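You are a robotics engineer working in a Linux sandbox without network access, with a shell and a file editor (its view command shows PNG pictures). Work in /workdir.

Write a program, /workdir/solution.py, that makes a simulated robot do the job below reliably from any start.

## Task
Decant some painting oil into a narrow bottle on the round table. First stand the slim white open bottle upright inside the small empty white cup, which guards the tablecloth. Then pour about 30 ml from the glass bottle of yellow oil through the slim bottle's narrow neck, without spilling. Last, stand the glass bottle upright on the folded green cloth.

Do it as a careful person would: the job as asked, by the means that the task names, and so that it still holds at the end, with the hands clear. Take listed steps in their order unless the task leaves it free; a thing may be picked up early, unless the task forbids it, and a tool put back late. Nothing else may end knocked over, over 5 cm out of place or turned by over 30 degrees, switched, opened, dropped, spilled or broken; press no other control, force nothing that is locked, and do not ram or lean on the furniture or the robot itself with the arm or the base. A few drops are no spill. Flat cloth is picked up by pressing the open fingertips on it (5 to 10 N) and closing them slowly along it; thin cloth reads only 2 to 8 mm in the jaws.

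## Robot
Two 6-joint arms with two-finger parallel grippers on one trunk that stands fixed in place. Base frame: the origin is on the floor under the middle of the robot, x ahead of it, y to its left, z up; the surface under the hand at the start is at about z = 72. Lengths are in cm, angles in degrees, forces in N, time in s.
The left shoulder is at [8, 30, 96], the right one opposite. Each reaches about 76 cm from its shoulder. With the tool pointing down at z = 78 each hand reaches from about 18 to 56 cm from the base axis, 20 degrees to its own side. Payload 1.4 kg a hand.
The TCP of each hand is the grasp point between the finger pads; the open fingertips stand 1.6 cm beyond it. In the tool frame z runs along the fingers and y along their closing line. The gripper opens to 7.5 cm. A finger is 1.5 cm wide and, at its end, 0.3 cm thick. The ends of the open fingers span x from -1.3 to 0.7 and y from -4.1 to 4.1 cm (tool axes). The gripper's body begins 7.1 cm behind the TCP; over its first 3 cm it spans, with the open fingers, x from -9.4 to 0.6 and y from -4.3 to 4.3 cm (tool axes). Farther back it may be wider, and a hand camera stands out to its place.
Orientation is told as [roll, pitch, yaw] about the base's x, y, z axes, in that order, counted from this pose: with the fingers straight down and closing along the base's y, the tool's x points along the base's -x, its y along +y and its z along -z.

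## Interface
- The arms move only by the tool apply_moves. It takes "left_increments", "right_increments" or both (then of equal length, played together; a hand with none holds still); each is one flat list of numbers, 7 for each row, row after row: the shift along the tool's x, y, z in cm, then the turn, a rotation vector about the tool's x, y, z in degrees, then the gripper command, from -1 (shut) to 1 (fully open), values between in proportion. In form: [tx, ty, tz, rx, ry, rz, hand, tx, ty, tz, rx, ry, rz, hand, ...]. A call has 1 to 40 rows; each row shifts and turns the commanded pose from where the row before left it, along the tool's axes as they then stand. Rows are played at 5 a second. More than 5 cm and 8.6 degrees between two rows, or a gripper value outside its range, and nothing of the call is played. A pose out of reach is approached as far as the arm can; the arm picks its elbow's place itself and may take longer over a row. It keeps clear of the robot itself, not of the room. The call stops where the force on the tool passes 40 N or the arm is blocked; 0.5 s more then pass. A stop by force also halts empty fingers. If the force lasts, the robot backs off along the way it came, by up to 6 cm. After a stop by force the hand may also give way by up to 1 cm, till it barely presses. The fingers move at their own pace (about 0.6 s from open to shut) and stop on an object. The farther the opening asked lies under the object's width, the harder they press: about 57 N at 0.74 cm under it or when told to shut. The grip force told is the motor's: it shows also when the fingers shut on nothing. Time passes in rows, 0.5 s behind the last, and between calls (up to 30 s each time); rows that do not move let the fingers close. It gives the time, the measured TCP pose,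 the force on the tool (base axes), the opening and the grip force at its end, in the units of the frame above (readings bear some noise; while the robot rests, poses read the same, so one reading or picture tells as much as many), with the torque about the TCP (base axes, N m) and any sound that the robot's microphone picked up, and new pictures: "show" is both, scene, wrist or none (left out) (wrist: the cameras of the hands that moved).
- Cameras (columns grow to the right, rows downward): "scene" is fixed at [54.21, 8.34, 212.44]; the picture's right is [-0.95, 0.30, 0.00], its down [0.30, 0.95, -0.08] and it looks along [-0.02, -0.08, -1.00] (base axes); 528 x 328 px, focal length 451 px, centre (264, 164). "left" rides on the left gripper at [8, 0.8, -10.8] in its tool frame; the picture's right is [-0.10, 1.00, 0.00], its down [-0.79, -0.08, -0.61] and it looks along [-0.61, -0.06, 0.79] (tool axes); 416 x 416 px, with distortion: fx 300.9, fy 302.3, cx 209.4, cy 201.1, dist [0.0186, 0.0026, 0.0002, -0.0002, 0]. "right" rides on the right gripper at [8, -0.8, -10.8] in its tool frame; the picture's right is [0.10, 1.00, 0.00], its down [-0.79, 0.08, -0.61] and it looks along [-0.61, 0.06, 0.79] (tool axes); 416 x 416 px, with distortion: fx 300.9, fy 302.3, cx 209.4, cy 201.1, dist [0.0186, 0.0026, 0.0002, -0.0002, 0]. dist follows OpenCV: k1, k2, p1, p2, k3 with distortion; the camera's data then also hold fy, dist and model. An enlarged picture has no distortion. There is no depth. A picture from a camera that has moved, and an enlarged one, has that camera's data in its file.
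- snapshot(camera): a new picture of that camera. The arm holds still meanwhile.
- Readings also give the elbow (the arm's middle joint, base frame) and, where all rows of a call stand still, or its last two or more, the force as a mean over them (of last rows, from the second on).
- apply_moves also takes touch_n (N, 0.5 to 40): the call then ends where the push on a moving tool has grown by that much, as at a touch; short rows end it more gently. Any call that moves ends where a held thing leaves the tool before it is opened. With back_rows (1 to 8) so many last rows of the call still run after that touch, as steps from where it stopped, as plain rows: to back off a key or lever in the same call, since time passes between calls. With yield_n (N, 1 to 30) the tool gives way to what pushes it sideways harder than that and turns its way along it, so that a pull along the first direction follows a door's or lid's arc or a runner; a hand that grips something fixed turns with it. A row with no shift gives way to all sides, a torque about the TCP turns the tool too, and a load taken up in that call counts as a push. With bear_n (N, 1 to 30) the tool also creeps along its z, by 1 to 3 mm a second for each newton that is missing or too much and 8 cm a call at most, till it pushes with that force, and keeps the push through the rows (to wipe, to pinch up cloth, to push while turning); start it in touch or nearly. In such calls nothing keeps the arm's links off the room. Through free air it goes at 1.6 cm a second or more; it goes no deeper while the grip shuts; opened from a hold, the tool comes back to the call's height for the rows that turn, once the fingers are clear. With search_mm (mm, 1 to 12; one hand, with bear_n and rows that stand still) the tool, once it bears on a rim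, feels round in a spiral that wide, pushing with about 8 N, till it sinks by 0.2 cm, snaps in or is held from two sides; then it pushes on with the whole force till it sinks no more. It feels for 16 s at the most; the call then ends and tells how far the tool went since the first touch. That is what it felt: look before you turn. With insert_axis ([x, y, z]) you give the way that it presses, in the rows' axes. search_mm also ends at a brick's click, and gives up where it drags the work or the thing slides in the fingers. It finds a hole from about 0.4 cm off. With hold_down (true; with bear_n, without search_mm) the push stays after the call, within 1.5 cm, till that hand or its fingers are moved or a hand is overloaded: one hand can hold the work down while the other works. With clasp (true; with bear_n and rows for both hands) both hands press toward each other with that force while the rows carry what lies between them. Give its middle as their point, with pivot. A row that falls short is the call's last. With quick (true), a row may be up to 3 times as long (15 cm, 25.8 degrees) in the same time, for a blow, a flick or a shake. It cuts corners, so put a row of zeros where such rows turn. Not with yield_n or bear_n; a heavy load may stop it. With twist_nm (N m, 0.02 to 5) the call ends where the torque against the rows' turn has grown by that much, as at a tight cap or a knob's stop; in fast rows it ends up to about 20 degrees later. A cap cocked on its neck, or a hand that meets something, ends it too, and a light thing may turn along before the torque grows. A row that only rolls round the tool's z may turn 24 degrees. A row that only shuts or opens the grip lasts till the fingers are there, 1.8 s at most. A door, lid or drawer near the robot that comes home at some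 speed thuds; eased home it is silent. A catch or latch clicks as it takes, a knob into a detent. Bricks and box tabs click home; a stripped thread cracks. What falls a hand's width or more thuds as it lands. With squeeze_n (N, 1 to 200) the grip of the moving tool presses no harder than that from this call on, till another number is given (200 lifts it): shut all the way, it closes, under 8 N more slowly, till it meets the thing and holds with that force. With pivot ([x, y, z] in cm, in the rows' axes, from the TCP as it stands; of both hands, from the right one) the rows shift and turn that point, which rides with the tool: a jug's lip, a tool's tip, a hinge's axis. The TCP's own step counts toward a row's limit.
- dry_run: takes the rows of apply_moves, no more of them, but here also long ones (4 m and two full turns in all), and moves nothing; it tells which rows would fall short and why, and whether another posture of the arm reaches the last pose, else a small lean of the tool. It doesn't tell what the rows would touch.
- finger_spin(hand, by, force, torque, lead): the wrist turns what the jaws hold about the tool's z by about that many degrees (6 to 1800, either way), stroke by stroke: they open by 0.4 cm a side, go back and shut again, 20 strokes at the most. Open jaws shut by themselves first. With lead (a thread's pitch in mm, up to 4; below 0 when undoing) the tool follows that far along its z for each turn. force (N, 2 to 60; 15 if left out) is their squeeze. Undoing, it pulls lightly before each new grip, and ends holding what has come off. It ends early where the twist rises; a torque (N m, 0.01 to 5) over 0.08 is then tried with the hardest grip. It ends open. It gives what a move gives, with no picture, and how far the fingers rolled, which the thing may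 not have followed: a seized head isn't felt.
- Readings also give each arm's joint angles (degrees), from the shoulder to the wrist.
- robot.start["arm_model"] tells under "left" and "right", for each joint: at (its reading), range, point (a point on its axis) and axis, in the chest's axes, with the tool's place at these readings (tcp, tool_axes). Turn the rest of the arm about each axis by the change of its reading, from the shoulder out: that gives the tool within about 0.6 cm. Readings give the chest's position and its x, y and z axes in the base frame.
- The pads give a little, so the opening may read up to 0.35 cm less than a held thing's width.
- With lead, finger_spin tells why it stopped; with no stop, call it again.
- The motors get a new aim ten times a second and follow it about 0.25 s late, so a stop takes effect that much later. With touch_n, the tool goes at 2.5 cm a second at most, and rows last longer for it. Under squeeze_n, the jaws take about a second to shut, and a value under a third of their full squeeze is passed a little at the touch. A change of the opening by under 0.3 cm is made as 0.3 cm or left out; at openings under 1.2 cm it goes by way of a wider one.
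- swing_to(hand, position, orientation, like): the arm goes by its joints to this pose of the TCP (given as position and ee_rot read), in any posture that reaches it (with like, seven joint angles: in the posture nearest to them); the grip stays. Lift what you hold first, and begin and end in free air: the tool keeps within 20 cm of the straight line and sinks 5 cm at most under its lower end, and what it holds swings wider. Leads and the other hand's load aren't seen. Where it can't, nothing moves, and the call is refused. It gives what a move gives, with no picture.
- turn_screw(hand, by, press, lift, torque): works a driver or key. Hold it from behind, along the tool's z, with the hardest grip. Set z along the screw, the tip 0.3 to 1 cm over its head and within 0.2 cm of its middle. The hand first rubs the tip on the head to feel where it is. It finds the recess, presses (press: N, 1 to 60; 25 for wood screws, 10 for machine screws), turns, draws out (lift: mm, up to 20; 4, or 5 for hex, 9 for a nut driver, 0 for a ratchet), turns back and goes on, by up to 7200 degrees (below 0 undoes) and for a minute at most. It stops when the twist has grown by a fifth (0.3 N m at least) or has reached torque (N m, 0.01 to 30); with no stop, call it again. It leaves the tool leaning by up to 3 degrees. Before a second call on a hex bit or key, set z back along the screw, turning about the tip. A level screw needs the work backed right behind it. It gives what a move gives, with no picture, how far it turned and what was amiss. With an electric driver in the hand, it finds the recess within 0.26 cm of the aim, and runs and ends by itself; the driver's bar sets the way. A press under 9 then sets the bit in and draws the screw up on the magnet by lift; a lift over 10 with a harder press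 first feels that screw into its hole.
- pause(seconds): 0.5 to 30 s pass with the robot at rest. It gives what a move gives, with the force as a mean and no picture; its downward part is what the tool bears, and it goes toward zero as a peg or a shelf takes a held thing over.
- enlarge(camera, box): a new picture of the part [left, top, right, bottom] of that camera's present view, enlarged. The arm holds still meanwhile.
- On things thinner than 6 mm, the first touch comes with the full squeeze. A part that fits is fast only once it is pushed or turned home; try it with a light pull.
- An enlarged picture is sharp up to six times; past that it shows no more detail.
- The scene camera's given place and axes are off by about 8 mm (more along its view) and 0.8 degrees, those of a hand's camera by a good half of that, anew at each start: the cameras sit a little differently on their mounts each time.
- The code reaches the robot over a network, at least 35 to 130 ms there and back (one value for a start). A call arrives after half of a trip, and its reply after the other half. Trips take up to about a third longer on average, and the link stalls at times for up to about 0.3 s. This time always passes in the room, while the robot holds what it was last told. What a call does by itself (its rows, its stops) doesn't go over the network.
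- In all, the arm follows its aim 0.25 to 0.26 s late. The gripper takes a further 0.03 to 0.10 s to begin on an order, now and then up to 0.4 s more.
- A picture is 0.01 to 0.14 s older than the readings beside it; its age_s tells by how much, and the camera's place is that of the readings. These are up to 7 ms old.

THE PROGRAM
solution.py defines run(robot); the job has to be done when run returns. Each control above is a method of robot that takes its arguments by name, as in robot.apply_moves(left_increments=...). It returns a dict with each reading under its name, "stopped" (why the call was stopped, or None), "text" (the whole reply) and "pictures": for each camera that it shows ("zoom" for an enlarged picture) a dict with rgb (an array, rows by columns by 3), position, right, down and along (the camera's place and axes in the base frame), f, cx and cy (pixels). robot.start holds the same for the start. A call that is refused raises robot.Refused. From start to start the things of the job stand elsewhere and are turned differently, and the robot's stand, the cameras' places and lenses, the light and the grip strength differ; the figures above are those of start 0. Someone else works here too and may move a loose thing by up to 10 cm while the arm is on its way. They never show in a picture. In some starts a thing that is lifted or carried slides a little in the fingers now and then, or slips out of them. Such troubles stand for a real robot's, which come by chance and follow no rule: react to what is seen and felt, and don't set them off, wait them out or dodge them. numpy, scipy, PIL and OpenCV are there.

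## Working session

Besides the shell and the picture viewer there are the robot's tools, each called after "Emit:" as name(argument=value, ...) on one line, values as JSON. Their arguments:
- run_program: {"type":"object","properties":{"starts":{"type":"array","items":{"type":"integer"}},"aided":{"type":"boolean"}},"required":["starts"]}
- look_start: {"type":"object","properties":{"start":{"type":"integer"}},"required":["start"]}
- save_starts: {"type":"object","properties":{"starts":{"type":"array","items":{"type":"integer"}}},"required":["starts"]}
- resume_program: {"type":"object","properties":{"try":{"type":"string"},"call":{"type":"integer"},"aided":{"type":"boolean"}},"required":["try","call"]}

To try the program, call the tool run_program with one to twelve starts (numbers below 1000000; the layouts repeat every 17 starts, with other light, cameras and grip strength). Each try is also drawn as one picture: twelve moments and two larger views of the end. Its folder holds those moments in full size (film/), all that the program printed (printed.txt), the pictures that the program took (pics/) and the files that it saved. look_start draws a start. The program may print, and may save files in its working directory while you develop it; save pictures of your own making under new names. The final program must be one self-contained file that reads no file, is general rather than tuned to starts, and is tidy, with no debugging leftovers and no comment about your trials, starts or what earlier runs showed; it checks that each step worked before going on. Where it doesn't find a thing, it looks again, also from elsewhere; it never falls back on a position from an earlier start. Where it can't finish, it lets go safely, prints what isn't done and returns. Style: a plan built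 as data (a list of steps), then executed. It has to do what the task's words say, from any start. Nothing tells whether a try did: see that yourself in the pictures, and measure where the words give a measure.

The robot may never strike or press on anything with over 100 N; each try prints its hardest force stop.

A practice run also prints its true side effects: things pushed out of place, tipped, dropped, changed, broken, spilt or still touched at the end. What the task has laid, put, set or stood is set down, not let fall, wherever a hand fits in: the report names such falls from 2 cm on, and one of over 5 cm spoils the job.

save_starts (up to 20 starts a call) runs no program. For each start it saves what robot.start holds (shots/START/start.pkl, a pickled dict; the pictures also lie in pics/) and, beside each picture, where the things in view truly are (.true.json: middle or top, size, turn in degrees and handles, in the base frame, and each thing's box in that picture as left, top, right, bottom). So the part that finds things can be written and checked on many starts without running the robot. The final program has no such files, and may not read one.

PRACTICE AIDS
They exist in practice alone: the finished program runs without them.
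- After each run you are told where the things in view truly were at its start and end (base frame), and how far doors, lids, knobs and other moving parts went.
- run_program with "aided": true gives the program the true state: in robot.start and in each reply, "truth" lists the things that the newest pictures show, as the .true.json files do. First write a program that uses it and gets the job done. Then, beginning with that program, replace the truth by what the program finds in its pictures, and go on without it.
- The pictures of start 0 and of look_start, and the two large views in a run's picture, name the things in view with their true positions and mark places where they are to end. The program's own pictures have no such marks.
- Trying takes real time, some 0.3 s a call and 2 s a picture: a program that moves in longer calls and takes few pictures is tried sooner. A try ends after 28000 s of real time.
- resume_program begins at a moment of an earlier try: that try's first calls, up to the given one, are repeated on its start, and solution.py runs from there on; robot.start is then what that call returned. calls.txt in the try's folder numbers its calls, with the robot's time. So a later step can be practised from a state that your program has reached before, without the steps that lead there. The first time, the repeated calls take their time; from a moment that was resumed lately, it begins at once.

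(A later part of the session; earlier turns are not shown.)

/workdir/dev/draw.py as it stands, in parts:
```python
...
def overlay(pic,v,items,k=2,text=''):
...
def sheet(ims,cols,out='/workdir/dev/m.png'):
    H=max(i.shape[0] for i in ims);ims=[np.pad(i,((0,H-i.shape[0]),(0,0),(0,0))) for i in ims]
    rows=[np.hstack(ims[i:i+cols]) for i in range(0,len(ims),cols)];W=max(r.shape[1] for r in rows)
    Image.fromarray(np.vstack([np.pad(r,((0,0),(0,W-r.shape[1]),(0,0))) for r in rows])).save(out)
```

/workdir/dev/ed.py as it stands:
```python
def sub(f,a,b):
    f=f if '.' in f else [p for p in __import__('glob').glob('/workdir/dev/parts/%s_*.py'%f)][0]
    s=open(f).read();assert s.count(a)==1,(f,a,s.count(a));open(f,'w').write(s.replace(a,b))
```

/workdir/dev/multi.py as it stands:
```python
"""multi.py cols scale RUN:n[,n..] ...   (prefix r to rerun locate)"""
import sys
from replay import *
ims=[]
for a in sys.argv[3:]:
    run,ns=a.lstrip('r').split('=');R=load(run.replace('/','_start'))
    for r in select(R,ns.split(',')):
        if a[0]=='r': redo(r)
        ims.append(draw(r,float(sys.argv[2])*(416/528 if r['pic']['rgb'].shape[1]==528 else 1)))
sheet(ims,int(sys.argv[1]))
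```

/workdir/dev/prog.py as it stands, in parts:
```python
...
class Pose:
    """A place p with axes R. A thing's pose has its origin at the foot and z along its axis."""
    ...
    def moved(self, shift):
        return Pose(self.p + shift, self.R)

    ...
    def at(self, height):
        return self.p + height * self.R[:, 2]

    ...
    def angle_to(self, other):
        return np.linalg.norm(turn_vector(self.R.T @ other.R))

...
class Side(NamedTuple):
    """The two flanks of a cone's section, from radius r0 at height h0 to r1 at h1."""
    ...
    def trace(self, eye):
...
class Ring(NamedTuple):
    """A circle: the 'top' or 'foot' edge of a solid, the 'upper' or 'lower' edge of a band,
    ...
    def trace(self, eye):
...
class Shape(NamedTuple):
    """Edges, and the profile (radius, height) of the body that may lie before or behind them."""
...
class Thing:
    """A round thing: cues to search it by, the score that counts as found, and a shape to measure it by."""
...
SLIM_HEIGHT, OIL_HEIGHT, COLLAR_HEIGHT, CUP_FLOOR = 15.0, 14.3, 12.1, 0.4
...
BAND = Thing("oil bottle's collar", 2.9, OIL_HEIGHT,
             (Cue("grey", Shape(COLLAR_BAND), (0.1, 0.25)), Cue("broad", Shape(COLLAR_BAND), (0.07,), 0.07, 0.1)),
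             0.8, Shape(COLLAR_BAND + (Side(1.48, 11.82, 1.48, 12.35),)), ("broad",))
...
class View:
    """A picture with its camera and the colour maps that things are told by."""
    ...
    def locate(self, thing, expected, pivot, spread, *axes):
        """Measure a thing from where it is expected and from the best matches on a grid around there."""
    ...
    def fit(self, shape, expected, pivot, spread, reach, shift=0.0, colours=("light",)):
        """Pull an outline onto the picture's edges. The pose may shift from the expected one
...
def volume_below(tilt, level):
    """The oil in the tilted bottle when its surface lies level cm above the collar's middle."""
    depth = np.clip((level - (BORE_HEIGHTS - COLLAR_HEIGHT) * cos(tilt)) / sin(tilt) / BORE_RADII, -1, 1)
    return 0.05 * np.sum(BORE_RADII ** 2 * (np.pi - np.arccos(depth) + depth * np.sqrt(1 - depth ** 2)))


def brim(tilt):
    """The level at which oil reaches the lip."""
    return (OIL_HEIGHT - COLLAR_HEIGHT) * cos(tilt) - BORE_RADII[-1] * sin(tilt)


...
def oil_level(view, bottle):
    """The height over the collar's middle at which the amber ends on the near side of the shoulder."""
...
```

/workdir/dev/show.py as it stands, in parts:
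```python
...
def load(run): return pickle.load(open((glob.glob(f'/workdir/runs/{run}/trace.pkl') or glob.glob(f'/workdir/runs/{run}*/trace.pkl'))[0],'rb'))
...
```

Emit:
run_program(starts=[111,112,118,109], aided=true)

```text
start 111: the program ran to its end; ended at 211 s after 118 calls; force stops 0; side effects: none; picture: runs/026_start111/film.png
truly, at the start (base frame, cm): empty varnish bottle middle [56.9, 4.6, 79.5], turned -118.0 degrees; mixing cup top [66.8, 6.7, 72.4], turned -153.0 degrees; linseed oil bottle middle [58.5, -5.9, 79.1], turned -107.0 degrees; folded cleaning cloth middle [62.6, -26.0, 73.0], turned 180.0 degrees; white bottle cap middle [37.5, -9.2, 73.1], turned -135.0 degrees; water tub middle [53.9, -51.9, 78.2], turned -153.0 degrees; paint tube middle [68.8, -41.5, 72.7], turned 130.0 degrees; tube cap middle [72.4, -38.4, 73.1], turned 130.0 degrees; paint tube middle [70.3, -43.2, 72.7], turned 130.0 degrees; mixing cup middle [66.8, 6.7, 75.5], turned -153.0 degrees; tube cap middle [73.9, -40.2, 73.1], turned 130.0 degrees; paint tube middle [71.9, -45.0, 72.7], turned 130.0 degrees; narrow white paintbrush middle [76.3, 18.2, 79.2], turned -157.0 degrees; wide orange flat paintbrush middle [79.6, 25.2, 83.9], turned -107.0 degrees; tube cap middle [75.5, -41.9, 73.1], turned 130.0 degrees; paint tube middle [73.2, -46.9, 72.7], turned 130.0 degrees
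truly, at the end (base frame, cm): empty varnish bottle middle [67.0, 6.6, 79.9], turned -104.0 degrees; mixing cup top [66.8, 6.7, 72.4], turned -153.0 degrees; linseed oil bottle middle [60.9, -25.1, 81.2], turned -123.0 degrees; folded cleaning cloth middle [62.6, -25.9, 73.0], turned 180.0 degrees; white bottle cap middle [37.5, -9.2, 73.1], turned -135.0 degrees; water tub middle [53.9, -51.9, 78.2], turned -153.0 degrees
truly, parts that move: charcoal box tray slides from 0 (shut) to 82 (open) mm: 0 at the start, 0 to 0 on the way, 0 at the end
done, with about 27 ml poured

start 112: the program ran to its end; ended at 267 s after 188 calls; force stops 0; side effects: none; picture: runs/026_start112/film.png
truly, at the start (base frame, cm): empty varnish bottle middle [64.2, 6.5, 79.5], turned -136.0 degrees; mixing cup top [61.1, 17.5, 72.4], turned 125.0 degrees; linseed oil bottle middle [45.4, 2.7, 79.1], turned -47.0 degrees; folded cleaning cloth middle [62.2, -19.8, 73.0], turned 130.0 degrees; water tub middle [53.9, -44.8, 78.2], turned -153.0 degrees; mixing cup middle [61.1, 17.5, 75.5], turned 125.0 degrees; white bottle cap middle [37.5, -2.1, 73.1], turned -135.0 degrees; paint tube middle [68.8, -34.4, 72.7], turned 130.0 degrees; paint tube middle [70.3, -36.1, 72.7], turned 130.0 degrees; tube cap middle [72.4, -31.4, 73.1], turned 130.0 degrees; paint tube middle [71.9, -37.9, 72.7], turned 130.0 degrees; tube cap middle [73.9, -33.1, 73.1], turned 130.0 degrees; paint tube middle [73.2, -39.8, 72.7], turned 130.0 degrees; tube cap middle [75.5, -34.9, 73.1], turned 130.0 degrees; red brush pot middle [77.3, 26.7, 77.0], turned -135.0 degrees; paint tube middle [75.0, -41.4, 72.7], turned 130.0 degrees
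truly, at the end (base frame, cm): empty varnish bottle middle [61.1, 17.6, 79.9], turned -126.0 degrees; mixing cup top [61.1, 17.5, 72.4], turned 125.0 degrees; linseed oil bottle middle [61.5, -19.3, 81.2], turned -74.0 degrees; folded cleaning cloth middle [62.2, -19.8, 73.0], turned 130.0 degrees; water tub middle [53.9, -44.8, 78.2], turned -153.0 degrees; white bottle cap middle [37.5, -2.1, 73.1], turned -135.0 degrees; mixing cup middle [61.1, 17.5, 75.5], turned 125.0 degrees
truly, parts that move: charcoal box tray slides from 0 (shut) to 82 (open) mm: 0 at the start, 0 to 0 on the way, 0 at the end
done, with about 27 ml poured

start 118: the program ran to its end; ended at 316 s after 178 calls; force stops 0; side effects: none; picture: runs/026_start118/film.png
truly, at the start (base frame, cm): empty varnish bottle middle [60.2, 6.1, 79.5], turned 34.0 degrees; mixing cup top [64.5, 14.3, 72.4], turned 139.0 degrees; linseed oil bottle middle [49.0, 3.5, 79.1], turned -112.0 degrees; folded cleaning cloth middle [54.6, -16.7, 73.0], turned -169.0 degrees; water tub middle [53.9, -44.8, 78.2], turned -153.0 degrees; white bottle cap middle [37.5, -2.1, 73.1], turned -135.0 degrees; mixing cup middle [64.5, 14.3, 75.5], turned 139.0 degrees; paint tube middle [68.8, -34.4, 72.7], turned 130.0 degrees; paint tube middle [70.3, -36.1, 72.7], turned 130.0 degrees; tube cap middle [72.4, -31.4, 73.1], turned 130.0 degrees; paint tube middle [71.9, -37.9, 72.7], turned 130.0 degrees; narrow white paintbrush middle [76.3, 25.2, 79.2], turned -157.0 degrees; paint tube middle [73.2, -39.8, 72.7], turned 130.0 degrees; red brush pot middle [77.3, 26.7, 77.0], turned -135.0 degrees; wide orange flat paintbrush middle [79.6, 32.3, 83.9], turned -107.0 degrees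; wide white paintbrush middle [79.3, 25.3, 79.3], turned -138.0 degrees
truly, at the end (base frame, cm): empty varnish bottle middle [64.4, 14.3, 79.9], turned 42.0 degrees; mixing cup top [64.5, 14.3, 72.4], turned 139.0 degrees; linseed oil bottle middle [54.2, -14.7, 81.2], turned -151.0 degrees; folded cleaning cloth middle [54.6, -16.7, 73.0], turned -169.0 degrees; water tub middle [53.9, -44.8, 78.2], turned -153.0 degrees; white bottle cap middle [37.5, -2.1, 73.1], turned -135.0 degrees
setback: the oil bottle's collar is not clear to see
done, with about 27 ml poured

start 109: the program ran to its end; ended at 214 s after 125 calls; force stops 0; side effects: none; picture: runs/026_start109/film.png
truly, at the start (base frame, cm): empty varnish bottle middle [71.0, 14.0, 79.5], turned 169.0 degrees; mixing cup top [62.6, 9.1, 72.4], turned 121.0 degrees; linseed oil bottle middle [47.7, 4.0, 79.1], turned -103.0 degrees; folded cleaning cloth middle [45.8, -22.3, 73.0], turned -114.0 degrees; water tub middle [53.9, -44.8, 78.2], turned -153.0 degrees; white bottle cap middle [37.5, -2.1, 73.1], turned -135.0 degrees; paint tube middle [68.8, -34.4, 72.7], turned 130.0 degrees; mixing cup middle [62.6, 9.1, 75.5], turned 121.0 degrees; paint tube middle [70.3, -36.1, 72.7], turned 130.0 degrees; paint tube middle [71.9, -37.9, 72.7], turned 130.0 degrees; narrow white paintbrush middle [76.3, 25.2, 79.2], turned -157.0 degrees; paint tube middle [73.2, -39.8, 72.7], turned 130.0 degrees; red brush pot middle [77.3, 26.7, 77.0], turned -135.0 degrees; wide orange flat paintbrush middle [79.6, 32.3, 83.9], turned -107.0 degrees; paint tube middle [75.0, -41.4, 72.7], turned 130.0 degrees; wide white paintbrush middle [79.3, 25.3, 79.3], turned -138.0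 degrees
truly, at the end (base frame, cm): empty varnish bottle middle [63.6, 9.6, 79.9], turned 162.0 degrees; mixing cup top [62.7, 9.1, 72.4], turned 121.0 degrees; linseed oil bottle middle [46.0, -21.3, 81.2], turned -134.0 degrees; folded cleaning cloth middle [45.8, -22.3, 73.0], turned -114.0 degrees; water tub middle [53.9, -44.8, 78.2], turned -153.0 degrees; white bottle cap middle [37.5, -2.1, 73.1], turned -135.0 degrees
done, with about 39 ml poured
```

```bash
cd /workdir/dev; python brief.py 026; grep -h KEYS ../runs/026_start111/trace.txt; grep -E 'GAUGE|AIM' ../runs/026_start109/trace.txt | cut -c1-150
```

```text
===== 026_start109 125 t214 150 10 64 grips 2.90@9.8 5.60@6.8
   113 t188 CLOTH changed 0 green 190 true [ -0.2  -0.9 -15.3]
   120 t197 CLOTH changed 0 green 179 true [-0.1 -1.  -8.2]
   q SLIM 0.77@4/0.37 CUP 0.86@52/0.82 RIM 1.00@21/1.00 NECK 0.77@66/0.32 OIL 0.81@41/0.52 COLLAR 0.85@90/0.49 BAND 0.74@107/0.57
   V 64:220 65:221 65:221 65:221 65:221 68:222 70:220 71:210 73:207 74:206 75:205 75:204 76:201 76:197 77:195 76:195 77:193 77:191 66:182 66:182 66:182 maxhead 0.42
   gap [-0.39 -0.16  1.28] min [-0.59 -0.29  0.99] max [-0.28 -0.02  1.57] true-own [ 0.05 -0.16  0.1   0.86] first [-0.19  0.33  2.86]
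===== 026_start111 118 t211 145 10 64 grips 2.90@10.1 5.74@7.2
   106 t184 CLOTH changed 0 green 203 true [  1.8  -1.  -14.5]
   113 t194 CLOTH changed 0 green 185 true [ 1.7 -0.8 -8.2]
   q SLIM 0.69@4/0.65 CUP 0.90@33/0.79 RIM 1.00@21/1.00 NECK 0.75@72/0.18 OIL 0.87@41/0.49 COLLAR 0.80@84/0.58 BAND 0.91@70/0.94
   V 64:194 69:194 72:195 72:195 72:195 72:196 74:194 76:193 77:192 78:189 78:186 79:180 80:176 80:174 80:170 81:165 72:168 72:168 72:168 maxhead 0.49
   gap [-0.38  0.1   1.41] min [-0.42 -0.06  1.07] max [-0.3   0.25  1.96] true-own [ 0.07  0.1   0.17 -0.47] first [-0.04  0.16  4.16]
===== 026_start112 188 t267 150 5 64 grips 2.94@10.3 5.71@7.0
   178 t244 CLOTH changed 0 green 205 true [  0.8  -0.5 -14.8]
   183 t250 CLOTH changed 0 green 188 true [ 0.7 -0.4 -8.2]
   q SLIM 0.85@10/0.56 CUP 0.86@50/0.78 RIM 1.00@20/1.00 NECK 0.29@56/0.11 OIL 0.80@35/0.53 COLLAR 0.75@140/0.62 BAND 0.74@126/0.55
   V 64:191 69:192 72:190 72:190 72:191 72:191 74:188 77:186 77:186 78:183 78:182 79:180 80:178 80:173 81:169 81:168 82:161 72:166 72:166 72:166 75:165 77:162 79:163 80:162 81:161 72:165 72:165 72:165 74:161 72:164 72:165 72:165 74:162 77:161 72:166 72:166 72:166 75:163 77:162 79:161 80:163 81:162 81:160 72:164 72:164 72:164 maxhead 0.56
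   gap [-0.42  0.15  1.15] min [-0.61 -0.02  0.69] max [-0.25  0.35  1.81] true-own [ 0.02  0.11  0.11 -2.06] first [0.14 0.23 4.4 ]
===== 026_start118 178 t316 150 5 64 grips 2.90@9.9 5.62@7.3 5.62@7.3
   43 t104 MOVED linseed oil bottle [48.9  4.1 79.1] -> [49.5  4.2 79.2] tilt 1
   45 t106 ## setback: the oil bottle's collar is not clear to see
   66 t173 MOVED linseed oil bottle [49.5  4.4 79.1] -> [50.3  4.6 79.2] tilt 0
   68 t176 SLID oil bottle [-0.03 -0.72  0.01] 0.02
   116 t237 SLID oil bottle [-0.3  -0.05 -0.18] 0.07
   168 t293 CLOTH changed 0 green 168 true [  0.9  -1.6 -13.7]
   173 t299 CLOTH changed 0 green 154 true [ 0.6 -1.6 -8.3]
   174 t301 MOVED linseed oil bottle [ 54.  -15.1  81.3] -> [ 54.2 -14.7  81.2] tilt 0
   q SLIM 0.84@6/0.59 CUP 0.86@73/0.80 RIM 1.00@20/1.00 NECK 0.73@129/0.44 OIL 0.77@41/0.42 COLLAR 0.45@45/0.16 BAND 0.93@117/0.92
   V 64:192 69:193 72:194 72:193 72:193 72:193 75:194 76:193 77:191 78:186 78:186 79:181 80:175 80:171 81:167 80:166 81:163 72:167 72:168 72:168 74:166 77:165 79:162 72:166 72:167 72:168 74:166 77:165 80:164 80:163 72:166 72:166 72:166 maxhead 0.50
   gap [-0.44 -0.09  1.3 ] min [-0.71 -0.44  0.84] max [-0.06  0.11  1.81] true-own [ 0.03 -0.11  0.1   0.82] first [ 0.18 -0.05  3.33]
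1 t0 KEYS snapshot False False None
2 t12 KEYS apply_moves True True [0.1, -0.1, 0.0]
57 t137 KEYS enlarge False False None
99 t173 KEYS pause True True [71.6, 10.6, -74.5]
56 t133 AIM gap [-0.13  0.42  2.55] tilt 63.5 mouth [63.36  9.77 89.3 ] true [-0.19  0.33  2.86] tilt 64
57 t133 GAUGE tilt 63.5 level -0.49 head -0.45 V 220.0 off [-0.01 -0.07 -1.23] 
59 t138 AIM gap [-0.6   0.03  1.21] tilt 65.3 mouth [63.24  9.89 89.24] true [-0.6  -0.05  1.41] tilt 66
60 t138 GAUGE tilt 65.3 level -0.37 head -0.25 V 220.6 off [ 0.02 -0.11 -1.24] 
61 t138 GAUGE tilt 65.3 level -0.36 head -0.24 V 221.0 off [ 0.03 -0.16 -1.24] 
62 t138 GAUGE tilt 65.3 level -0.36 head -0.24 V 221.0 off [ 0.04 -0.2  -1.25] 
63 t138 GAUGE tilt 65.3 level -0.35 head -0.23 V 221.3 off [ 0.06 -0.23 -1.25] 
64 t138 AIM gap [-0.6   0.02  1.22] tilt 65.3 mouth [63.23  9.89 89.23] true [-0.6  -0.05  1.41] tilt 66
66 t143 AIM gap [-0.35  0.09  0.51] tilt 67.6 mouth [63.22  9.86 89.19] true [-0.45  0.01  0.67] tilt 68
67 t143 GAUGE tilt 67.6 level -0.22 head -0.00 V 221.5 off [ 0.12 -0.26 -1.2 ] poured -0.6
69 t145 AIM gap [-0.54 -0.06  0.81] tilt 70.4 mouth [63.18  9.91 89.21] true [-0.59 -0.21  0.99] tilt 71
70 t145 GAUGE tilt 70.4 level -0.11 head 0.23 V 219.9 off [ 0.13 -0.27 -1.21] poured 1.0
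72 t147 AIM gap [-0.41  0.11  0.74] tilt 71.2 mouth [63.21  9.91 89.22] true [-0.44 -0.01  0.87] tilt 72
73 t147 GAUGE tilt 71.2 level -0.32 head 0.05 V 209.8 off [ 0.14 -0.29 -1.2 ] poured 11.2
75 t149 AIM gap [-0.52  0.03  1.1 ] tilt 72.8 mouth [63.12  9.99 89.25] true [-0.5  -0.09  1.22] tilt 74
76 t149 GAUGE tilt 72.8 level -0.27 head 0.17 V 207.0 off [ 0.18 -0.29 -1.28] poured 14.0
78 t151 AIM gap [-0.35  0.08  1.01] tilt 73.8 mouth [63.22  9.87 89.25] true [-0.35 -0.12  1.09] tilt 75
79 t151 GAUGE tilt 73.8 level -0.21 head 0.27 V 206.3 off [ 0.14 -0.3  -1.24] poured 14.6
81 t153 AIM gap [-0.41 -0.07  1.5 ] tilt 74.7 mouth [63.2   9.83 89.24] true [-0.32 -0.27  1.57] tilt 76
82 t153 GAUGE tilt 74.7 level -0.17 head 0.35 V 205.0 off [ 0.14 -0.29 -1.29] poured 16.0
84 t155 AIM gap [-0.41  0.09  0.96] tilt 75.2 mouth [63.18  9.87 89.23] true [-0.34 -0.08  1.07] tilt 76
85 t155 GAUGE tilt 75.2 level -0.16 head 0.38 V 203.5 off [ 0.13 -0.29 -1.29] poured 17.4
87 t157 AIM gap [-0.41  0.06  1.19] tilt 75.6 mouth [63.1   9.98 89.21] true [-0.34 -0.08  1.37] tilt 76
88 t157 GAUGE tilt 75.6 level -0.18 head 0.38 V 200.9 off [ 0.15 -0.3  -1.3 ] poured 20.1
90 t159 AIM gap [-0.52 -0.03  1.36] tilt 76.4 mouth [63.14  9.94 89.28] true [-0.37 -0.26  1.44] tilt 77
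91 t159 GAUGE tilt 76.4 level -0.18 head 0.41 V 197.2 off [ 0.13 -0.3  -1.38] poured 23.8
93 t161 AIM gap [-0.34 -0.11  1.4 ] tilt 76.6 mouth [63.17  9.88 89.23] true [-0.32 -0.29  1.54] tilt 77
94 t161 GAUGE tilt 76.6 level -0.20 head 0.40 V 195.1 off [ 0.14 -0.27 -1.32] poured 25.8
96 t163 AIM gap [-0.31 -0.09  1.22] tilt 76.1 mouth [63.13  9.92 89.25] true [-0.28 -0.18  1.24] tilt 77
97 t163 GAUGE tilt 76.1 level -0.25 head 0.33 V 195.0 off [ 0.16 -0.29 -1.35] poured 26.0
99 t165 AIM gap [-0.55 -0.04  1.47] tilt 77.1 mouth [63.13  9.96 89.22] true [-0.5  -0.18  1.51] tilt 78
100 t165 GAUGE tilt 77.1 level -0.20 head 0.42 V 192.7 off [ 0.16 -0.29 -1.31] poured 28.2
102 t167 AIM gap [-0.45  0.15  0.98] tilt 76.8 mouth [63.15  9.94 89.22] true [-0.37 -0.02  1.01] tilt 78
103 t167 GAUGE tilt 76.8 level -0.27 head 0.34 V 190.6 off [ 0.14 -0.29 -1.31] poured 30.4
106 t173 GAUGE tilt 65.7 level -1.42 head -1.29 V 181.6 off [-0.19 -0.41 -1.07] poured 39.3
107 t173 GAUGE tilt 65.7 level -1.42 head -1.29 V 181.6 off [-0.18 -0.43 -1.07] poured 39.3
108 t173 GAUGE tilt 65.7 level -1.42 head -1.29 V 181.6 off [-0.18 -0.46 -1.07] poured 39.3
```

```bash
cd /workdir/dev; python multi.py 3 1.2 026/109=63,103,106 026/112=66,101,104; grep -E 'GAUGE' ../runs/026_start112/trace.txt | cut -c1-100 | head -32
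```

```text
59 t134 GAUGE tilt 63.6 level -1.35 head -1.31 V 191.0 off [-0.64  0.23  0.74] 
62 t140 GAUGE tilt 68.9 level -0.92 head -0.65 V 191.6 off [-0.65  0.17  0.96] 
65 t142 GAUGE tilt 72.1 level -0.69 head -0.28 V 190.2 off [-0.64  0.15  1.01] 
66 t142 GAUGE tilt 72.1 level -0.69 head -0.28 V 190.2 off [-0.64  0.13  1.01] 
67 t142 GAUGE tilt 72.1 level -0.68 head -0.27 V 190.7 off [-0.62  0.11  1.  ] 
68 t142 GAUGE tilt 72.1 level -0.68 head -0.27 V 190.7 off [-0.61  0.08  1.01] 
72 t147 GAUGE tilt 74.5 level -0.52 head -0.01 V 188.3 off [-0.58  0.03  1.13] poured 2.4
75 t149 GAUGE tilt 76.6 level -0.36 head 0.24 V 186.4 off [-0.63 -0.03  1.15] poured 4.3
78 t151 GAUGE tilt 77.2 level -0.31 head 0.31 V 186.3 off [-0.65 -0.07  1.23] poured 4.4
81 t154 GAUGE tilt 78.0 level -0.28 head 0.38 V 183.2 off [-0.71 -0.12  1.21] poured 7.5
84 t156 GAUGE tilt 78.4 level -0.27 head 0.40 V 182.1 off [-0.7  -0.1   1.24] poured 8.6
87 t158 GAUGE tilt 79.1 level -0.24 head 0.46 V 179.9 off [-0.59 -0.08  1.23] poured 10.8
90 t160 GAUGE tilt 79.9 level -0.18 head 0.56 V 178.4 off [-0.56 -0.08  1.29] poured 12.3
93 t162 GAUGE tilt 80.3 level -0.24 head 0.51 V 172.9 off [-0.52 -0.09  1.21] poured 17.8
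96 t165 GAUGE tilt 80.8 level -0.26 head 0.51 V 168.7 off [-0.6  -0.12  1.17] poured 22.0
99 t167 GAUGE tilt 80.8 level -0.28 head 0.49 V 167.5 off [-0.63 -0.13  1.19] poured 23.2
102 t169 GAUGE tilt 81.8 level -0.29 head 0.52 V 160.8 off [-0.67 -0.14  1.25] poured 29.9
105 t174 GAUGE tilt 72.4 level -1.14 head -0.72 V 166.1 off [-0.64 -0.14  1.06] poured 24.6
106 t174 GAUGE tilt 72.4 level -1.14 head -0.72 V 166.1 off [-0.65 -0.13  1.05] poured 24.6
107 t174 GAUGE tilt 72.4 level -1.14 head -0.72 V 166.1 off [-0.65 -0.12  1.05] poured 24.6
111 t177 GAUGE tilt 74.6 level -0.93 head -0.41 V 164.8 off [-0.67 -0.14  1.21] poured 25.9
114 t179 GAUGE tilt 77.4 level -0.69 head -0.06 V 162.3 off [-0.62 -0.14  1.25] poured 28.4
117 t181 GAUGE tilt 79.4 level -0.48 head 0.24 V 163.1 off [-0.55 -0.16  1.23] poured 27.6
120 t184 GAUGE tilt 80.5 level -0.39 head 0.37 V 162.3 off [-0.57 -0.18  1.34] poured 28.4
123 t186 GAUGE tilt 80.9 level -0.37 head 0.41 V 160.9 off [-0.53 -0.18  1.3 ] poured 29.8
126 t190 GAUGE tilt 72.0 level -1.20 head -0.80 V 165.1 off [-0.57 -0.22  1.08] poured 25.6
127 t190 GAUGE tilt 72.0 level -1.20 head -0.80 V 165.1 off [-0.55 -0.25  1.07] poured 25.6
128 t190 GAUGE tilt 72.0 level -1.20 head -0.80 V 165.1 off [-0.55 -0.29  1.07] poured 25.6
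132 t194 GAUGE tilt 74.3 level -1.03 head -0.53 V 161.4 off [-0.6  -0.34  1.18] poured 29.3
135 t198 GAUGE tilt 72.3 level -1.18 head -0.76 V 164.5 off [-0.57 -0.32  1.12] poured 26.2
136 t198 GAUGE tilt 72.3 level -1.17 head -0.75 V 165.0 off [-0.58 -0.32  1.11] poured 25.7
137 t198 GAUGE tilt 72.3 level -1.17 head -0.75 V 165.0 off [-0.58 -0.31  1.1 ] poured 25.7
```

View /workdir/dev/m.png

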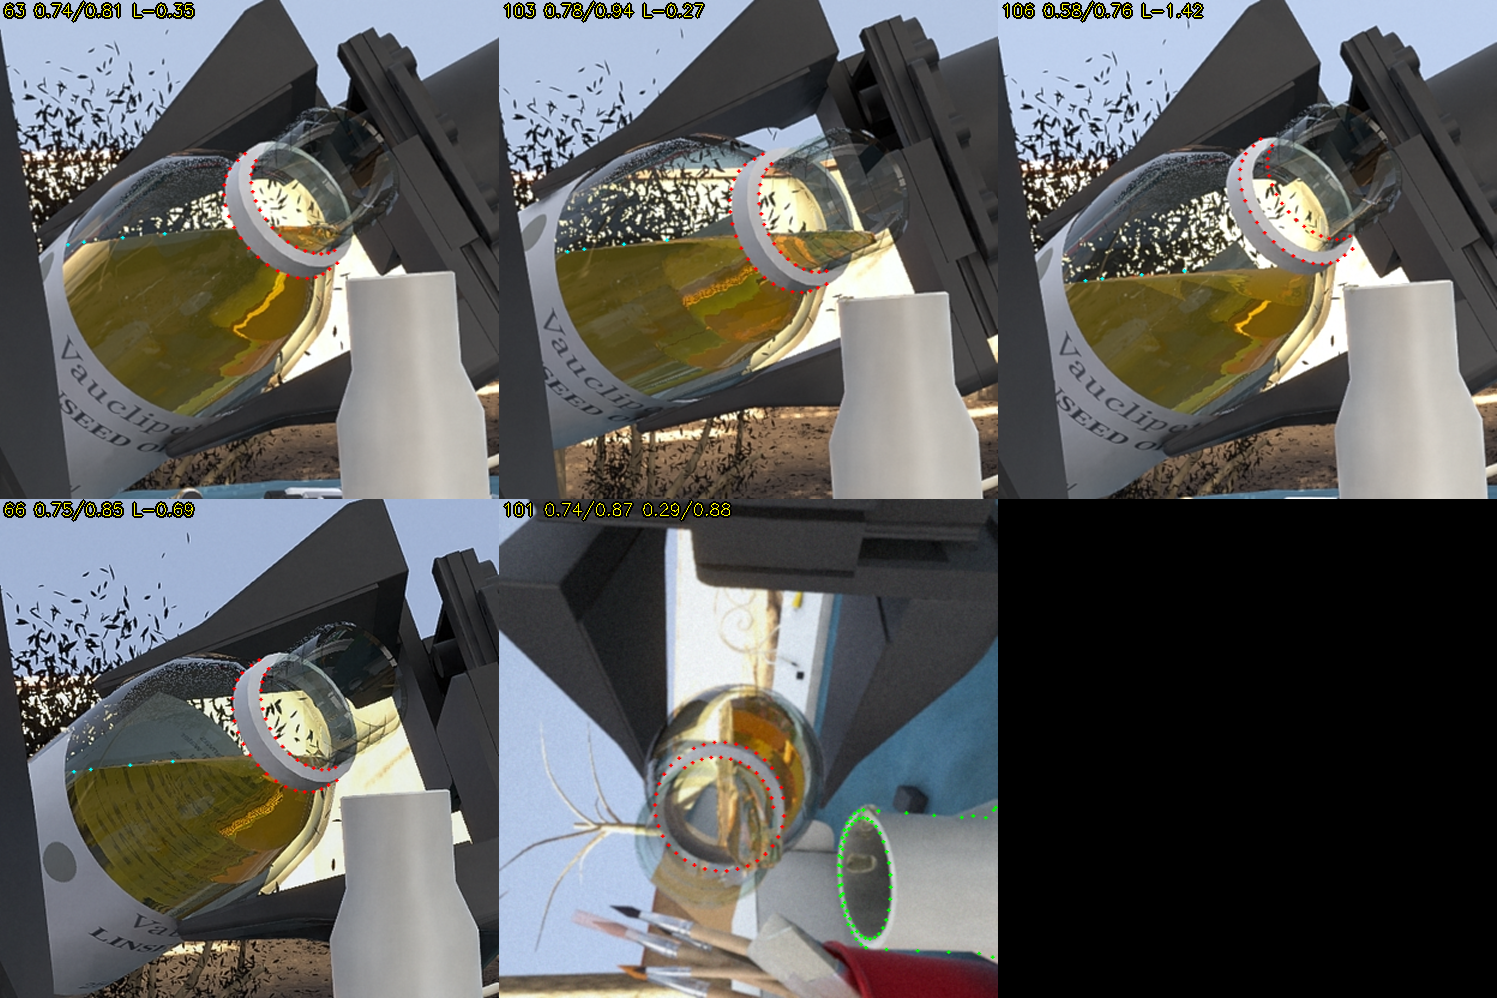

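```bash
cd /workdir/dev; cat show.py | head -40; cat replay.py draw.py; grep -E '^10[3-8] ' ../runs/026_start109/trace.txt | grep BAND; ls ../runs | tr '\n' ' '
```

```text
"""show.py RUN cols scale n n n | n:m:step  -> overlays of the pictures taken at those calls"""
import pickle,glob,sys
import prog
from draw import *
def load(run): return pickle.load(open((glob.glob(f'/workdir/runs/{run}/trace.pkl') or glob.glob(f'/workdir/runs/{run}*/trace.pkl'))[0],'rb'))
def draw(r,k=1):
    v=View(r['pic'],Pose(*r['corr']));it=[];tx=str(r['n'])
    for m,col in zip(r['marks'],[(255,0,0),(0,255,0),(0,0,255),(255,0,255)]*3):
        if 'thing' in m: it.append((getattr(prog,m['thing']).shape,Pose(*m['seen']),col));tx+=' %.2f/%.2f'%(m['score'],m['q'])
        elif 'spot' in m:
            th=getattr(prog,m['name']);it.append((th.shape or th.cues[0].shape,Pose(m['spot']),col))
        else:
            c=Pose(*m['bottle']);a=c.R[:,2];side=unit(np.cross(UP,a));side*=np.sign(side@(v.eye-c.p));o=c.at(12.1)+m['level']*UP;u=unit(a*[1,1,0])
            it.append((np.array([o-d*u+w*side for d,w in((4.2,2.7),(3.6,2.7),(2.5,2.5),(1.6,2.1))]),Pose(),(0,255,255)));tx+=' L%.2f'%m['level']
    return overlay(r['pic'],v,it,k,tx)
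if __name__=='__main__':
    R=load(sys.argv[1]);sel=[]
    for a in sys.argv[4:]:
        if ':' in a:
            b=[int(x) for x in a.split(':')];sel+=[r for r in R if b[0]<=r['n']<=b[1]][::b[2] if len(b)>2 else 1]
        else: sel+=[r for r in R if r['n']==int(a)]
    sheet([draw(r,float(sys.argv[3])*(416/528 if r['pic']['rgb'].shape[1]==528 else 1)) for r in sel],int(sys.argv[2]))
"""replay.py RUN [cols scale n | n:m[:step]]: rerun the recorded locate calls with the present code."""
import sys,time
from show import *
np.set_printoptions(suppress=True,linewidth=200,precision=2)
def select(R,args):
    sel=[]
    for a in args:
        if ':' in a:
            b=[int(x) for x in a.split(':')];sel+=[r for r in R if b[0]<=r['n']<=b[1]][::b[2] if len(b)>2 else 1]
        else: sel+=[r for r in R if r['n']==int(a)]
    return sel
def redo(r,quiet=False):
    v=View(r['pic'],Pose(*r['corr']))
    for m in r['marks']:
        if 'thing' not in m: continue
        t0=time.time();old=Pose(*m['seen']);E=Pose(*m['expected'])
        try: f=v.locate(getattr(prog,m['thing']),E,m['pivot'],m['spread'],*m['axes'])
        except Trouble as e: print(r['n'],m['thing'],'FAIL','was q %.2f'%m['q']);continue
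        if not quiet: print(r['n'],m['thing'],'q %.2f (was %.2f)'%(f.quality,m['q']),'d',f.place-E.p,'top moved',f.seen.at(12)-old.at(12),'%.2fs'%(time.time()-t0))
        m['seen']=(f.seen.p,f.seen.R);m['q']=f.quality
if __name__=='__main__':
    R=load(sys.argv[1]);sel=select(R,sys.argv[4:]) if len(sys.argv)>4 else R
    for r in sel: redo(r)
    if len(sys.argv)>4: sheet([draw(r,float(sys.argv[3])) for r in sel],int(sys.argv[2]))
from prog import *
from PIL import Image
from scipy.spatial.transform import Rotation as Rot
def tool_pose(r,h): return Pose(r[h+'_position'],Rot.from_euler('xyz',r[h+'_ee_rot'],degrees=True).as_matrix()@np.diag([-1.,1,-1]))
def overlay(pic,v,items,k=2,text=''):
    im=cv2.resize(np.ascontiguousarray(pic['rgb']),None,fx=k,fy=k,interpolation=cv2.INTER_CUBIC)
    for shape,pose,col in items:
        if isinstance(shape,np.ndarray): P=pose@shape
        else:
            P,N,L=(a[0] for a in shape.outline((pose.inverse()@v.eye)[None]));P=pose@P[L>0]
        for u in (v.project(P)+0.5)*k-0.5:
            if np.abs(u).max()<5000: cv2.circle(im,tuple(int(x) for x in np.round(u*4)),5,col,-1,cv2.LINE_AA,2)
    if im.shape[0]==im.shape[1]: im=np.ascontiguousarray(im[::-1,::-1])
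    cv2.putText(im,text,(3,16),0,0.55,(0,0,0),3);cv2.putText(im,text,(3,16),0,0.55,(255,255,0),1)
    return im
def sheet(ims,cols,out='/workdir/dev/m.png'):
    H=max(i.shape[0] for i in ims);ims=[np.pad(i,((0,H-i.shape[0]),(0,0),(0,0))) for i in ims]
    rows=[np.hstack(ims[i:i+cols]) for i in range(0,len(ims),cols)];W=max(r.shape[1] for r in rows)
    Image.fromarray(np.vstack([np.pad(r,((0,0),(0,W-r.shape[1]),(0,0))) for r in rows])).save(out)
103 t167   see BAND sc 0.78 q 0.94 (0.94 0.94) d [-0.02 -0.   -0.  ] lean [-0.3 -0.5  0.2] 
106 t173   see BAND sc 0.58 q 0.76 (0.75 0.76 0.75 0.76 0.75) d [-0.33 -0.11  0.24] lean [-0.  -0.3  0.2] 
107 t173   see BAND sc 0.58 q 0.74 (0.74 0.74 0.74 0.78 0.72) d [ 0.01 -0.02  0.  ] lean [-0.1 -0.3  0. ] 
108 t173   see BAND sc 0.57 q 0.75 (0.75 0.75 0.75 0.77 0.75) d [ 0.01 -0.03 -0.  ] lean [-0.2 -0.4  0. ] 
002_start0 003_start15 004_start10 005_start15 006_start14 007_start14 008_start15 009_start15 010_start15 011_start0 011_start1 011_start17 011_start18 011_start2 011_start3 011_start4 011_start5 011_start6 011_start7 011_start8 011_start9 012_start7 013_start15 014_start15 015_start0 015_start1 015_start2 015_start3 015_start4 015_start5 016_start0 016_start1 016_start2 016_start3 016_start4 016_start5 017_start1 018_start1 019_start0 019_start4 020_start0 020_start4 021_start11 022_start17 023_start17 024_start17 025_start105 025_start109 025_start110 025_start111 025_start112 025_start118 026_start109 026_start111 026_start112 026_start118 
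```

```bash
cd /workdir/dev; cat > t_g2.py <<'E'
import glob,sys
from show import *
from multiprocessing import Pool
np.set_printoptions(suppress=True,precision=2,linewidth=220)
def maps(v):
    pass
SH=Shape((Ring(1.48,11.82,"lower"),Ring(1.24,12.45,"upper",0.4),Side(1.48,11.82,1.48,12.35),Ring(2.9,7.4,"upper")))
TH=Thing("x",2.9,OIL_HEIGHT,BAND.cues,0.8,SH,("broad",))
def one(f):
    out=[];ims=[];fix=None;prev=None
    for r in pickle.load(open(f,'rb')):
        ms=[m for m in r['marks'] if m.get('thing')=='BAND']
        if not ms or 'level' not in r['marks'][-1]: continue
        m=ms[0];v=View(r['pic'],Pose(*r['corr']));E=Pose(*m['expected']);old=volume_below(E.tilt,r['marks'][-1]['level'])
        if prev is not None and E.angle_to(prev)<0.01: continue
        prev=E
        s=v.locate(TH,E,E.at(COLLAR_HEIGHT),(0.3,0.3,0.5,3),*m['axes'])
        s=v.fit(SH,s.seen,s.seen.at(COLLAR_HEIGHT),(0.2,0.2,0.2,2),0.15,colours=("broad",))
        b=s.seen
        try: L=oil_level(v,b)
        except Trouble: continue
        out.append((r['n'],E.tilt,b.tilt-E.tilt,old,volume_below(b.tilt,L),L-brim(b.tilt),s.quality))
        if str(r['n']) in sys.argv[2:]: ims.append(overlay(r['pic'],v,[(SH,b,(255,0,0))],1.2,str(r['n'])))
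    return f,np.array(out),ims
if __name__=='__main__':
  I=[]
  for f,a,ims in Pool(4).imap(one,sorted(glob.glob('/workdir/runs/%s*/trace.pkl'%sys.argv[1]))):
    I+=ims
    if not len(a): continue
    print(f.split('/')[-2])
    for k,(nm,fm) in enumerate((('n','%5.0f'),('tilt','%5.1f'),('dt','%5.1f'),('old','%5.0f'),('new','%5.0f'),('head','%5.2f'),('q','%5.2f'))): print('  %-4s'%nm,' '.join(fm%x for x in a[:,k]))
  if I: sheet(I,3)
E
nproc; time python t_g2.py '02[46]' 106 103 66 105
```

```text
2multiprocessing.pool.RemoteTraceback: 
"""
Traceback (most recent call last):
  File "/workdir/dev/t_g2.py", line 17, in one
    s=v.locate(TH,E,E.at(COLLAR_HEIGHT),(0.3,0.3,0.5,3),*m['axes'])
  File "/workdir/dev/prog.py", line 380, in locate
    raise Trouble(f"the {thing.name} is not where it was expected")
prog.Trouble: the x is not where it was expected
"""

The above exception was the direct cause of the following exception:

Traceback (most recent call last):
  File "/workdir/dev/t_g2.py", line 27, in <module>
    for f,a,ims in Pool(4).imap(one,sorted(glob.glob('/workdir/runs/%s*/trace.pkl'%sys.argv[1]))):
                   ~~~~~~~~~~~~^^^^^^^^^^^^^^^^^^^^^^^^^^^^^^^^^^^^^^^^^^^^^^^^^^^^^^^^^^^^^^^^^^
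prog.Trouble: the x is not where it was expected

real	0m1.379s
user	0m1.738s
sys	0m0.581s
```

View /workdir/dev/m.png

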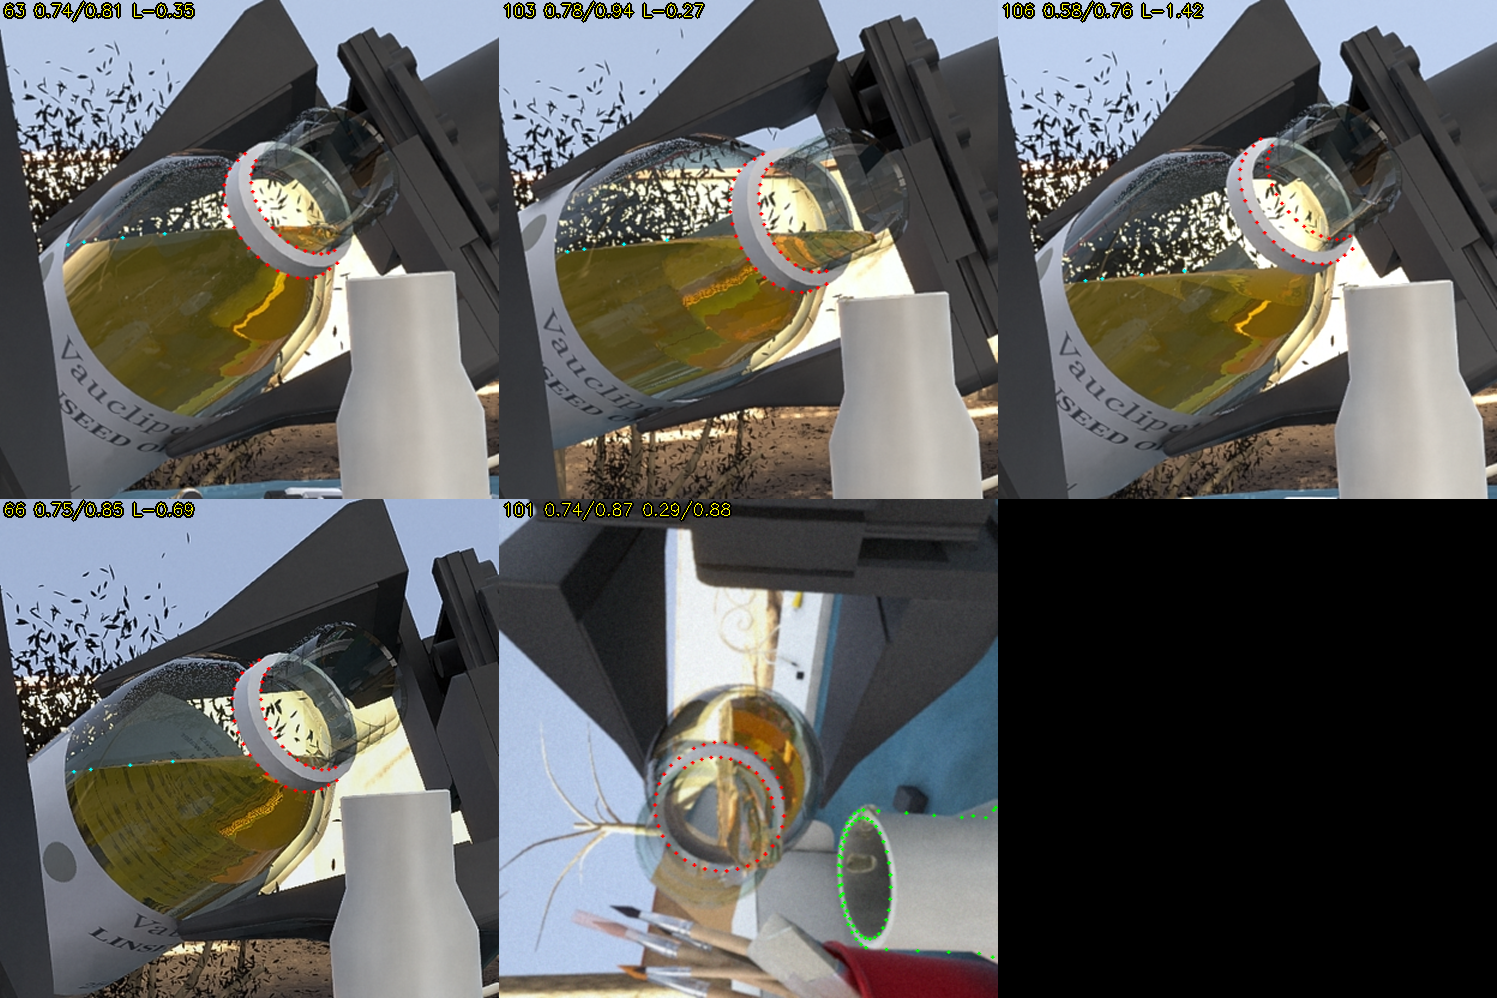

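```bash
cd /workdir/dev; python - <<'E'
from ed import sub
sub('t_g2.py','''        s=v.locate(TH,E,E.at(COLLAR_HEIGHT),(0.3,0.3,0.5,3),*m['axes'])
        s=v.fit(SH,s.seen,s.seen.at(COLLAR_HEIGHT),(0.2,0.2,0.2,2),0.15,colours=("broad",))
''','''        c=Pose(*m['seen']).at(COLLAR_HEIGHT);E2=E.moved(c-E.at(COLLAR_HEIGHT))
        s=v.fit(SH,E2,c,(0.3,0.3,0.3,3),0.5,colours=("broad",))
''')
sub('t_g2.py','Pool(4)','Pool(2)')
E
time python t_g2.py '02[46]' 106 103 66 105
```

```text
024_start17
  n       58    61    64    67    70    78    84    87    90    93    96    99   102   105   108   111
  tilt  57.7  62.9  68.2  72.9  74.9  75.1  77.9  78.9  80.3  81.5  82.0  82.6  83.7  83.5  83.1  75.1
  dt     3.5   2.0   1.5   1.1   0.9   1.0   0.9   0.9   0.9   0.8   0.8   1.0   0.7   0.6   0.9   0.8
  old    171   171   171   170   169   167   168   168   171   164   159   153   148   143   140   142
  new    158   161   162   164   165   162   164   165   168   162   156   149   146   141   136   137
  head -2.42 -1.86 -1.18 -0.52 -0.24 -0.25  0.16  0.31  0.55  0.62  0.58  0.59  0.65  0.54  0.46 -0.71
  q     0.84  0.80  0.81  0.81  0.89  0.88  0.96  0.95  0.97  0.97  0.94  0.95  0.91  0.94  0.95  0.92
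026_start109
  n       57    60    67    70    73    76    79    82    85    88    91    94    97   100   103   106
  tilt  63.5  65.3  67.6  70.4  71.2  72.8  73.8  74.7  75.2  75.6  76.4  76.6  76.1  77.1  76.8  65.7
  dt     3.6   3.4   2.6   2.7   2.4   2.7   2.6   2.4   2.7   2.4   2.7   2.6   2.4   2.7   2.3  -0.6
  old    220   221   222   220   210   207   206   205   204   201   197   195   195   193   191   182
  new    212   213   215   212   201   196   194   194   190   189   182   181   182   177   178   184
  head -0.35 -0.14  0.08  0.32  0.14  0.27  0.36  0.44  0.49  0.47  0.52  0.50  0.43  0.52  0.43 -1.31
  q     0.82  0.82  0.86  0.88  0.87  0.81  0.88  0.87  0.89  0.87  0.88  0.86  0.84  0.92  0.87  0.81
026_start111
  n       57    60    63    70    73    76    79    82    85    88    91    94    97   100
  tilt  63.6  68.7  71.5  73.9  75.9  77.2  77.8  78.5  79.1  79.8  79.7  80.5  80.7  72.1
  dt     2.7   1.9   2.3   1.0   0.9   1.2   1.0   1.0   0.8   0.9   1.0   0.2   1.2   1.6
  old    194   194   195   194   193   192   189   186   180   176   174   170   165   168
  new    185   186   184   190   189   186   183   180   176   171   169   169   159   159
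  head -1.13 -0.56 -0.17  0.08  0.31  0.47  0.49  0.53  0.52  0.54  0.51  0.51  0.51 -0.66
  q     0.86  0.85  0.91  0.74  0.82  0.81  0.82  0.78  0.81  0.79  0.75  0.86  0.83  0.85
026_start112
  n       59    62    65    72    75    78    81    84    87    90    93    96    99   102   105   111   114   117   120   123   126   132   135   141   144   147   153   156   159   162   165   168   171
  tilt  63.6  68.9  72.1  74.5  76.6  77.2  78.0  78.4  79.1  79.9  80.3  80.8  80.8  81.8  72.4  74.6  77.4  79.4  80.5  80.9  72.0  74.3  72.3  74.5  77.1  72.2  74.8  76.9  79.3  80.0  80.7  81.3  72.3
  dt     0.8   1.0   0.8   0.3   0.2   0.1   0.1  -0.0  -0.2  -0.5  -0.6  -0.5  -0.4   0.6   0.1   0.1  -0.0  -0.2   0.4   0.1   0.3  -0.2   0.1   0.2   0.1   0.0   0.2  -0.1   0.2   0.4   0.1  -0.3   0.2
  old    191   192   190   188   186   186   183   182   180   178   173   169   168   161   166   165   162   163   162   161   165   161   164   162   161   166   163   162   161   163   162   160   164
  new    188   188   187   188   186   186   183   183   182   182   177   172   171   158   165   164   163   165   160   161   162   162   164   161   160   165   161   162   161   160   161   162   162
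  head -1.29 -0.61 -0.25  0.01  0.26  0.33  0.39  0.42  0.47  0.55  0.50  0.50  0.48  0.56 -0.72 -0.41 -0.05  0.25  0.39  0.42 -0.80 -0.55 -0.76 -0.48 -0.14 -0.77 -0.42 -0.14  0.21  0.33  0.39  0.43 -0.78
  q     0.75  0.81  0.86  0.82  0.76  0.81  0.83  0.79  0.82  0.86  0.82  0.85  0.84  0.86  0.80  0.78  0.81  0.80  0.88  0.85  0.79  0.79  0.78  0.82  0.79  0.75  0.76  0.83  0.82  0.78  0.81  0.83  0.79
026_start118
  n       78    81    84    93    96    99   102   105   108   111   114   117   120   123   126   134   137   140   143   149   152   155   158   161
  tilt  63.5  68.7  71.8  74.6  75.7  77.0  78.1  78.4  79.0  79.9  80.3  80.6  80.5  80.6  71.9  74.4  76.6  79.1  72.1  74.3  77.2  79.6  79.6  72.3
  dt     4.2   3.5   3.1   3.0   2.8   2.6   2.4   2.6   2.6   2.4   2.3   2.5   2.5   2.5   3.0   3.0   2.8   2.6   3.3   3.0   2.8   2.8   2.6   3.4
  old    192   193   194   194   193   191   186   186   181   175   171   167   166   163   167   166   165   162   166   166   165   164   163   166
  new    176   178   178   178   177   176   172   170   165   161   156   151   150   146   147   147   147   145   146   147   147   146   146   145
  head -1.16 -0.53 -0.14  0.23  0.33  0.49  0.54  0.56  0.57  0.59  0.57  0.55  0.53  0.48 -0.69 -0.33 -0.03  0.26 -0.64 -0.34  0.04  0.37  0.34 -0.61
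  q     0.85  0.81  0.79  0.75  0.87  0.87  0.86  0.85  0.90  0.87  0.84  0.88  0.85  0.85  0.83  0.81  0.83  0.87  0.77  0.75  0.82  0.85  0.76  0.83
real	0m7.650s
user	0m12.308s
sys	0m1.187s
```

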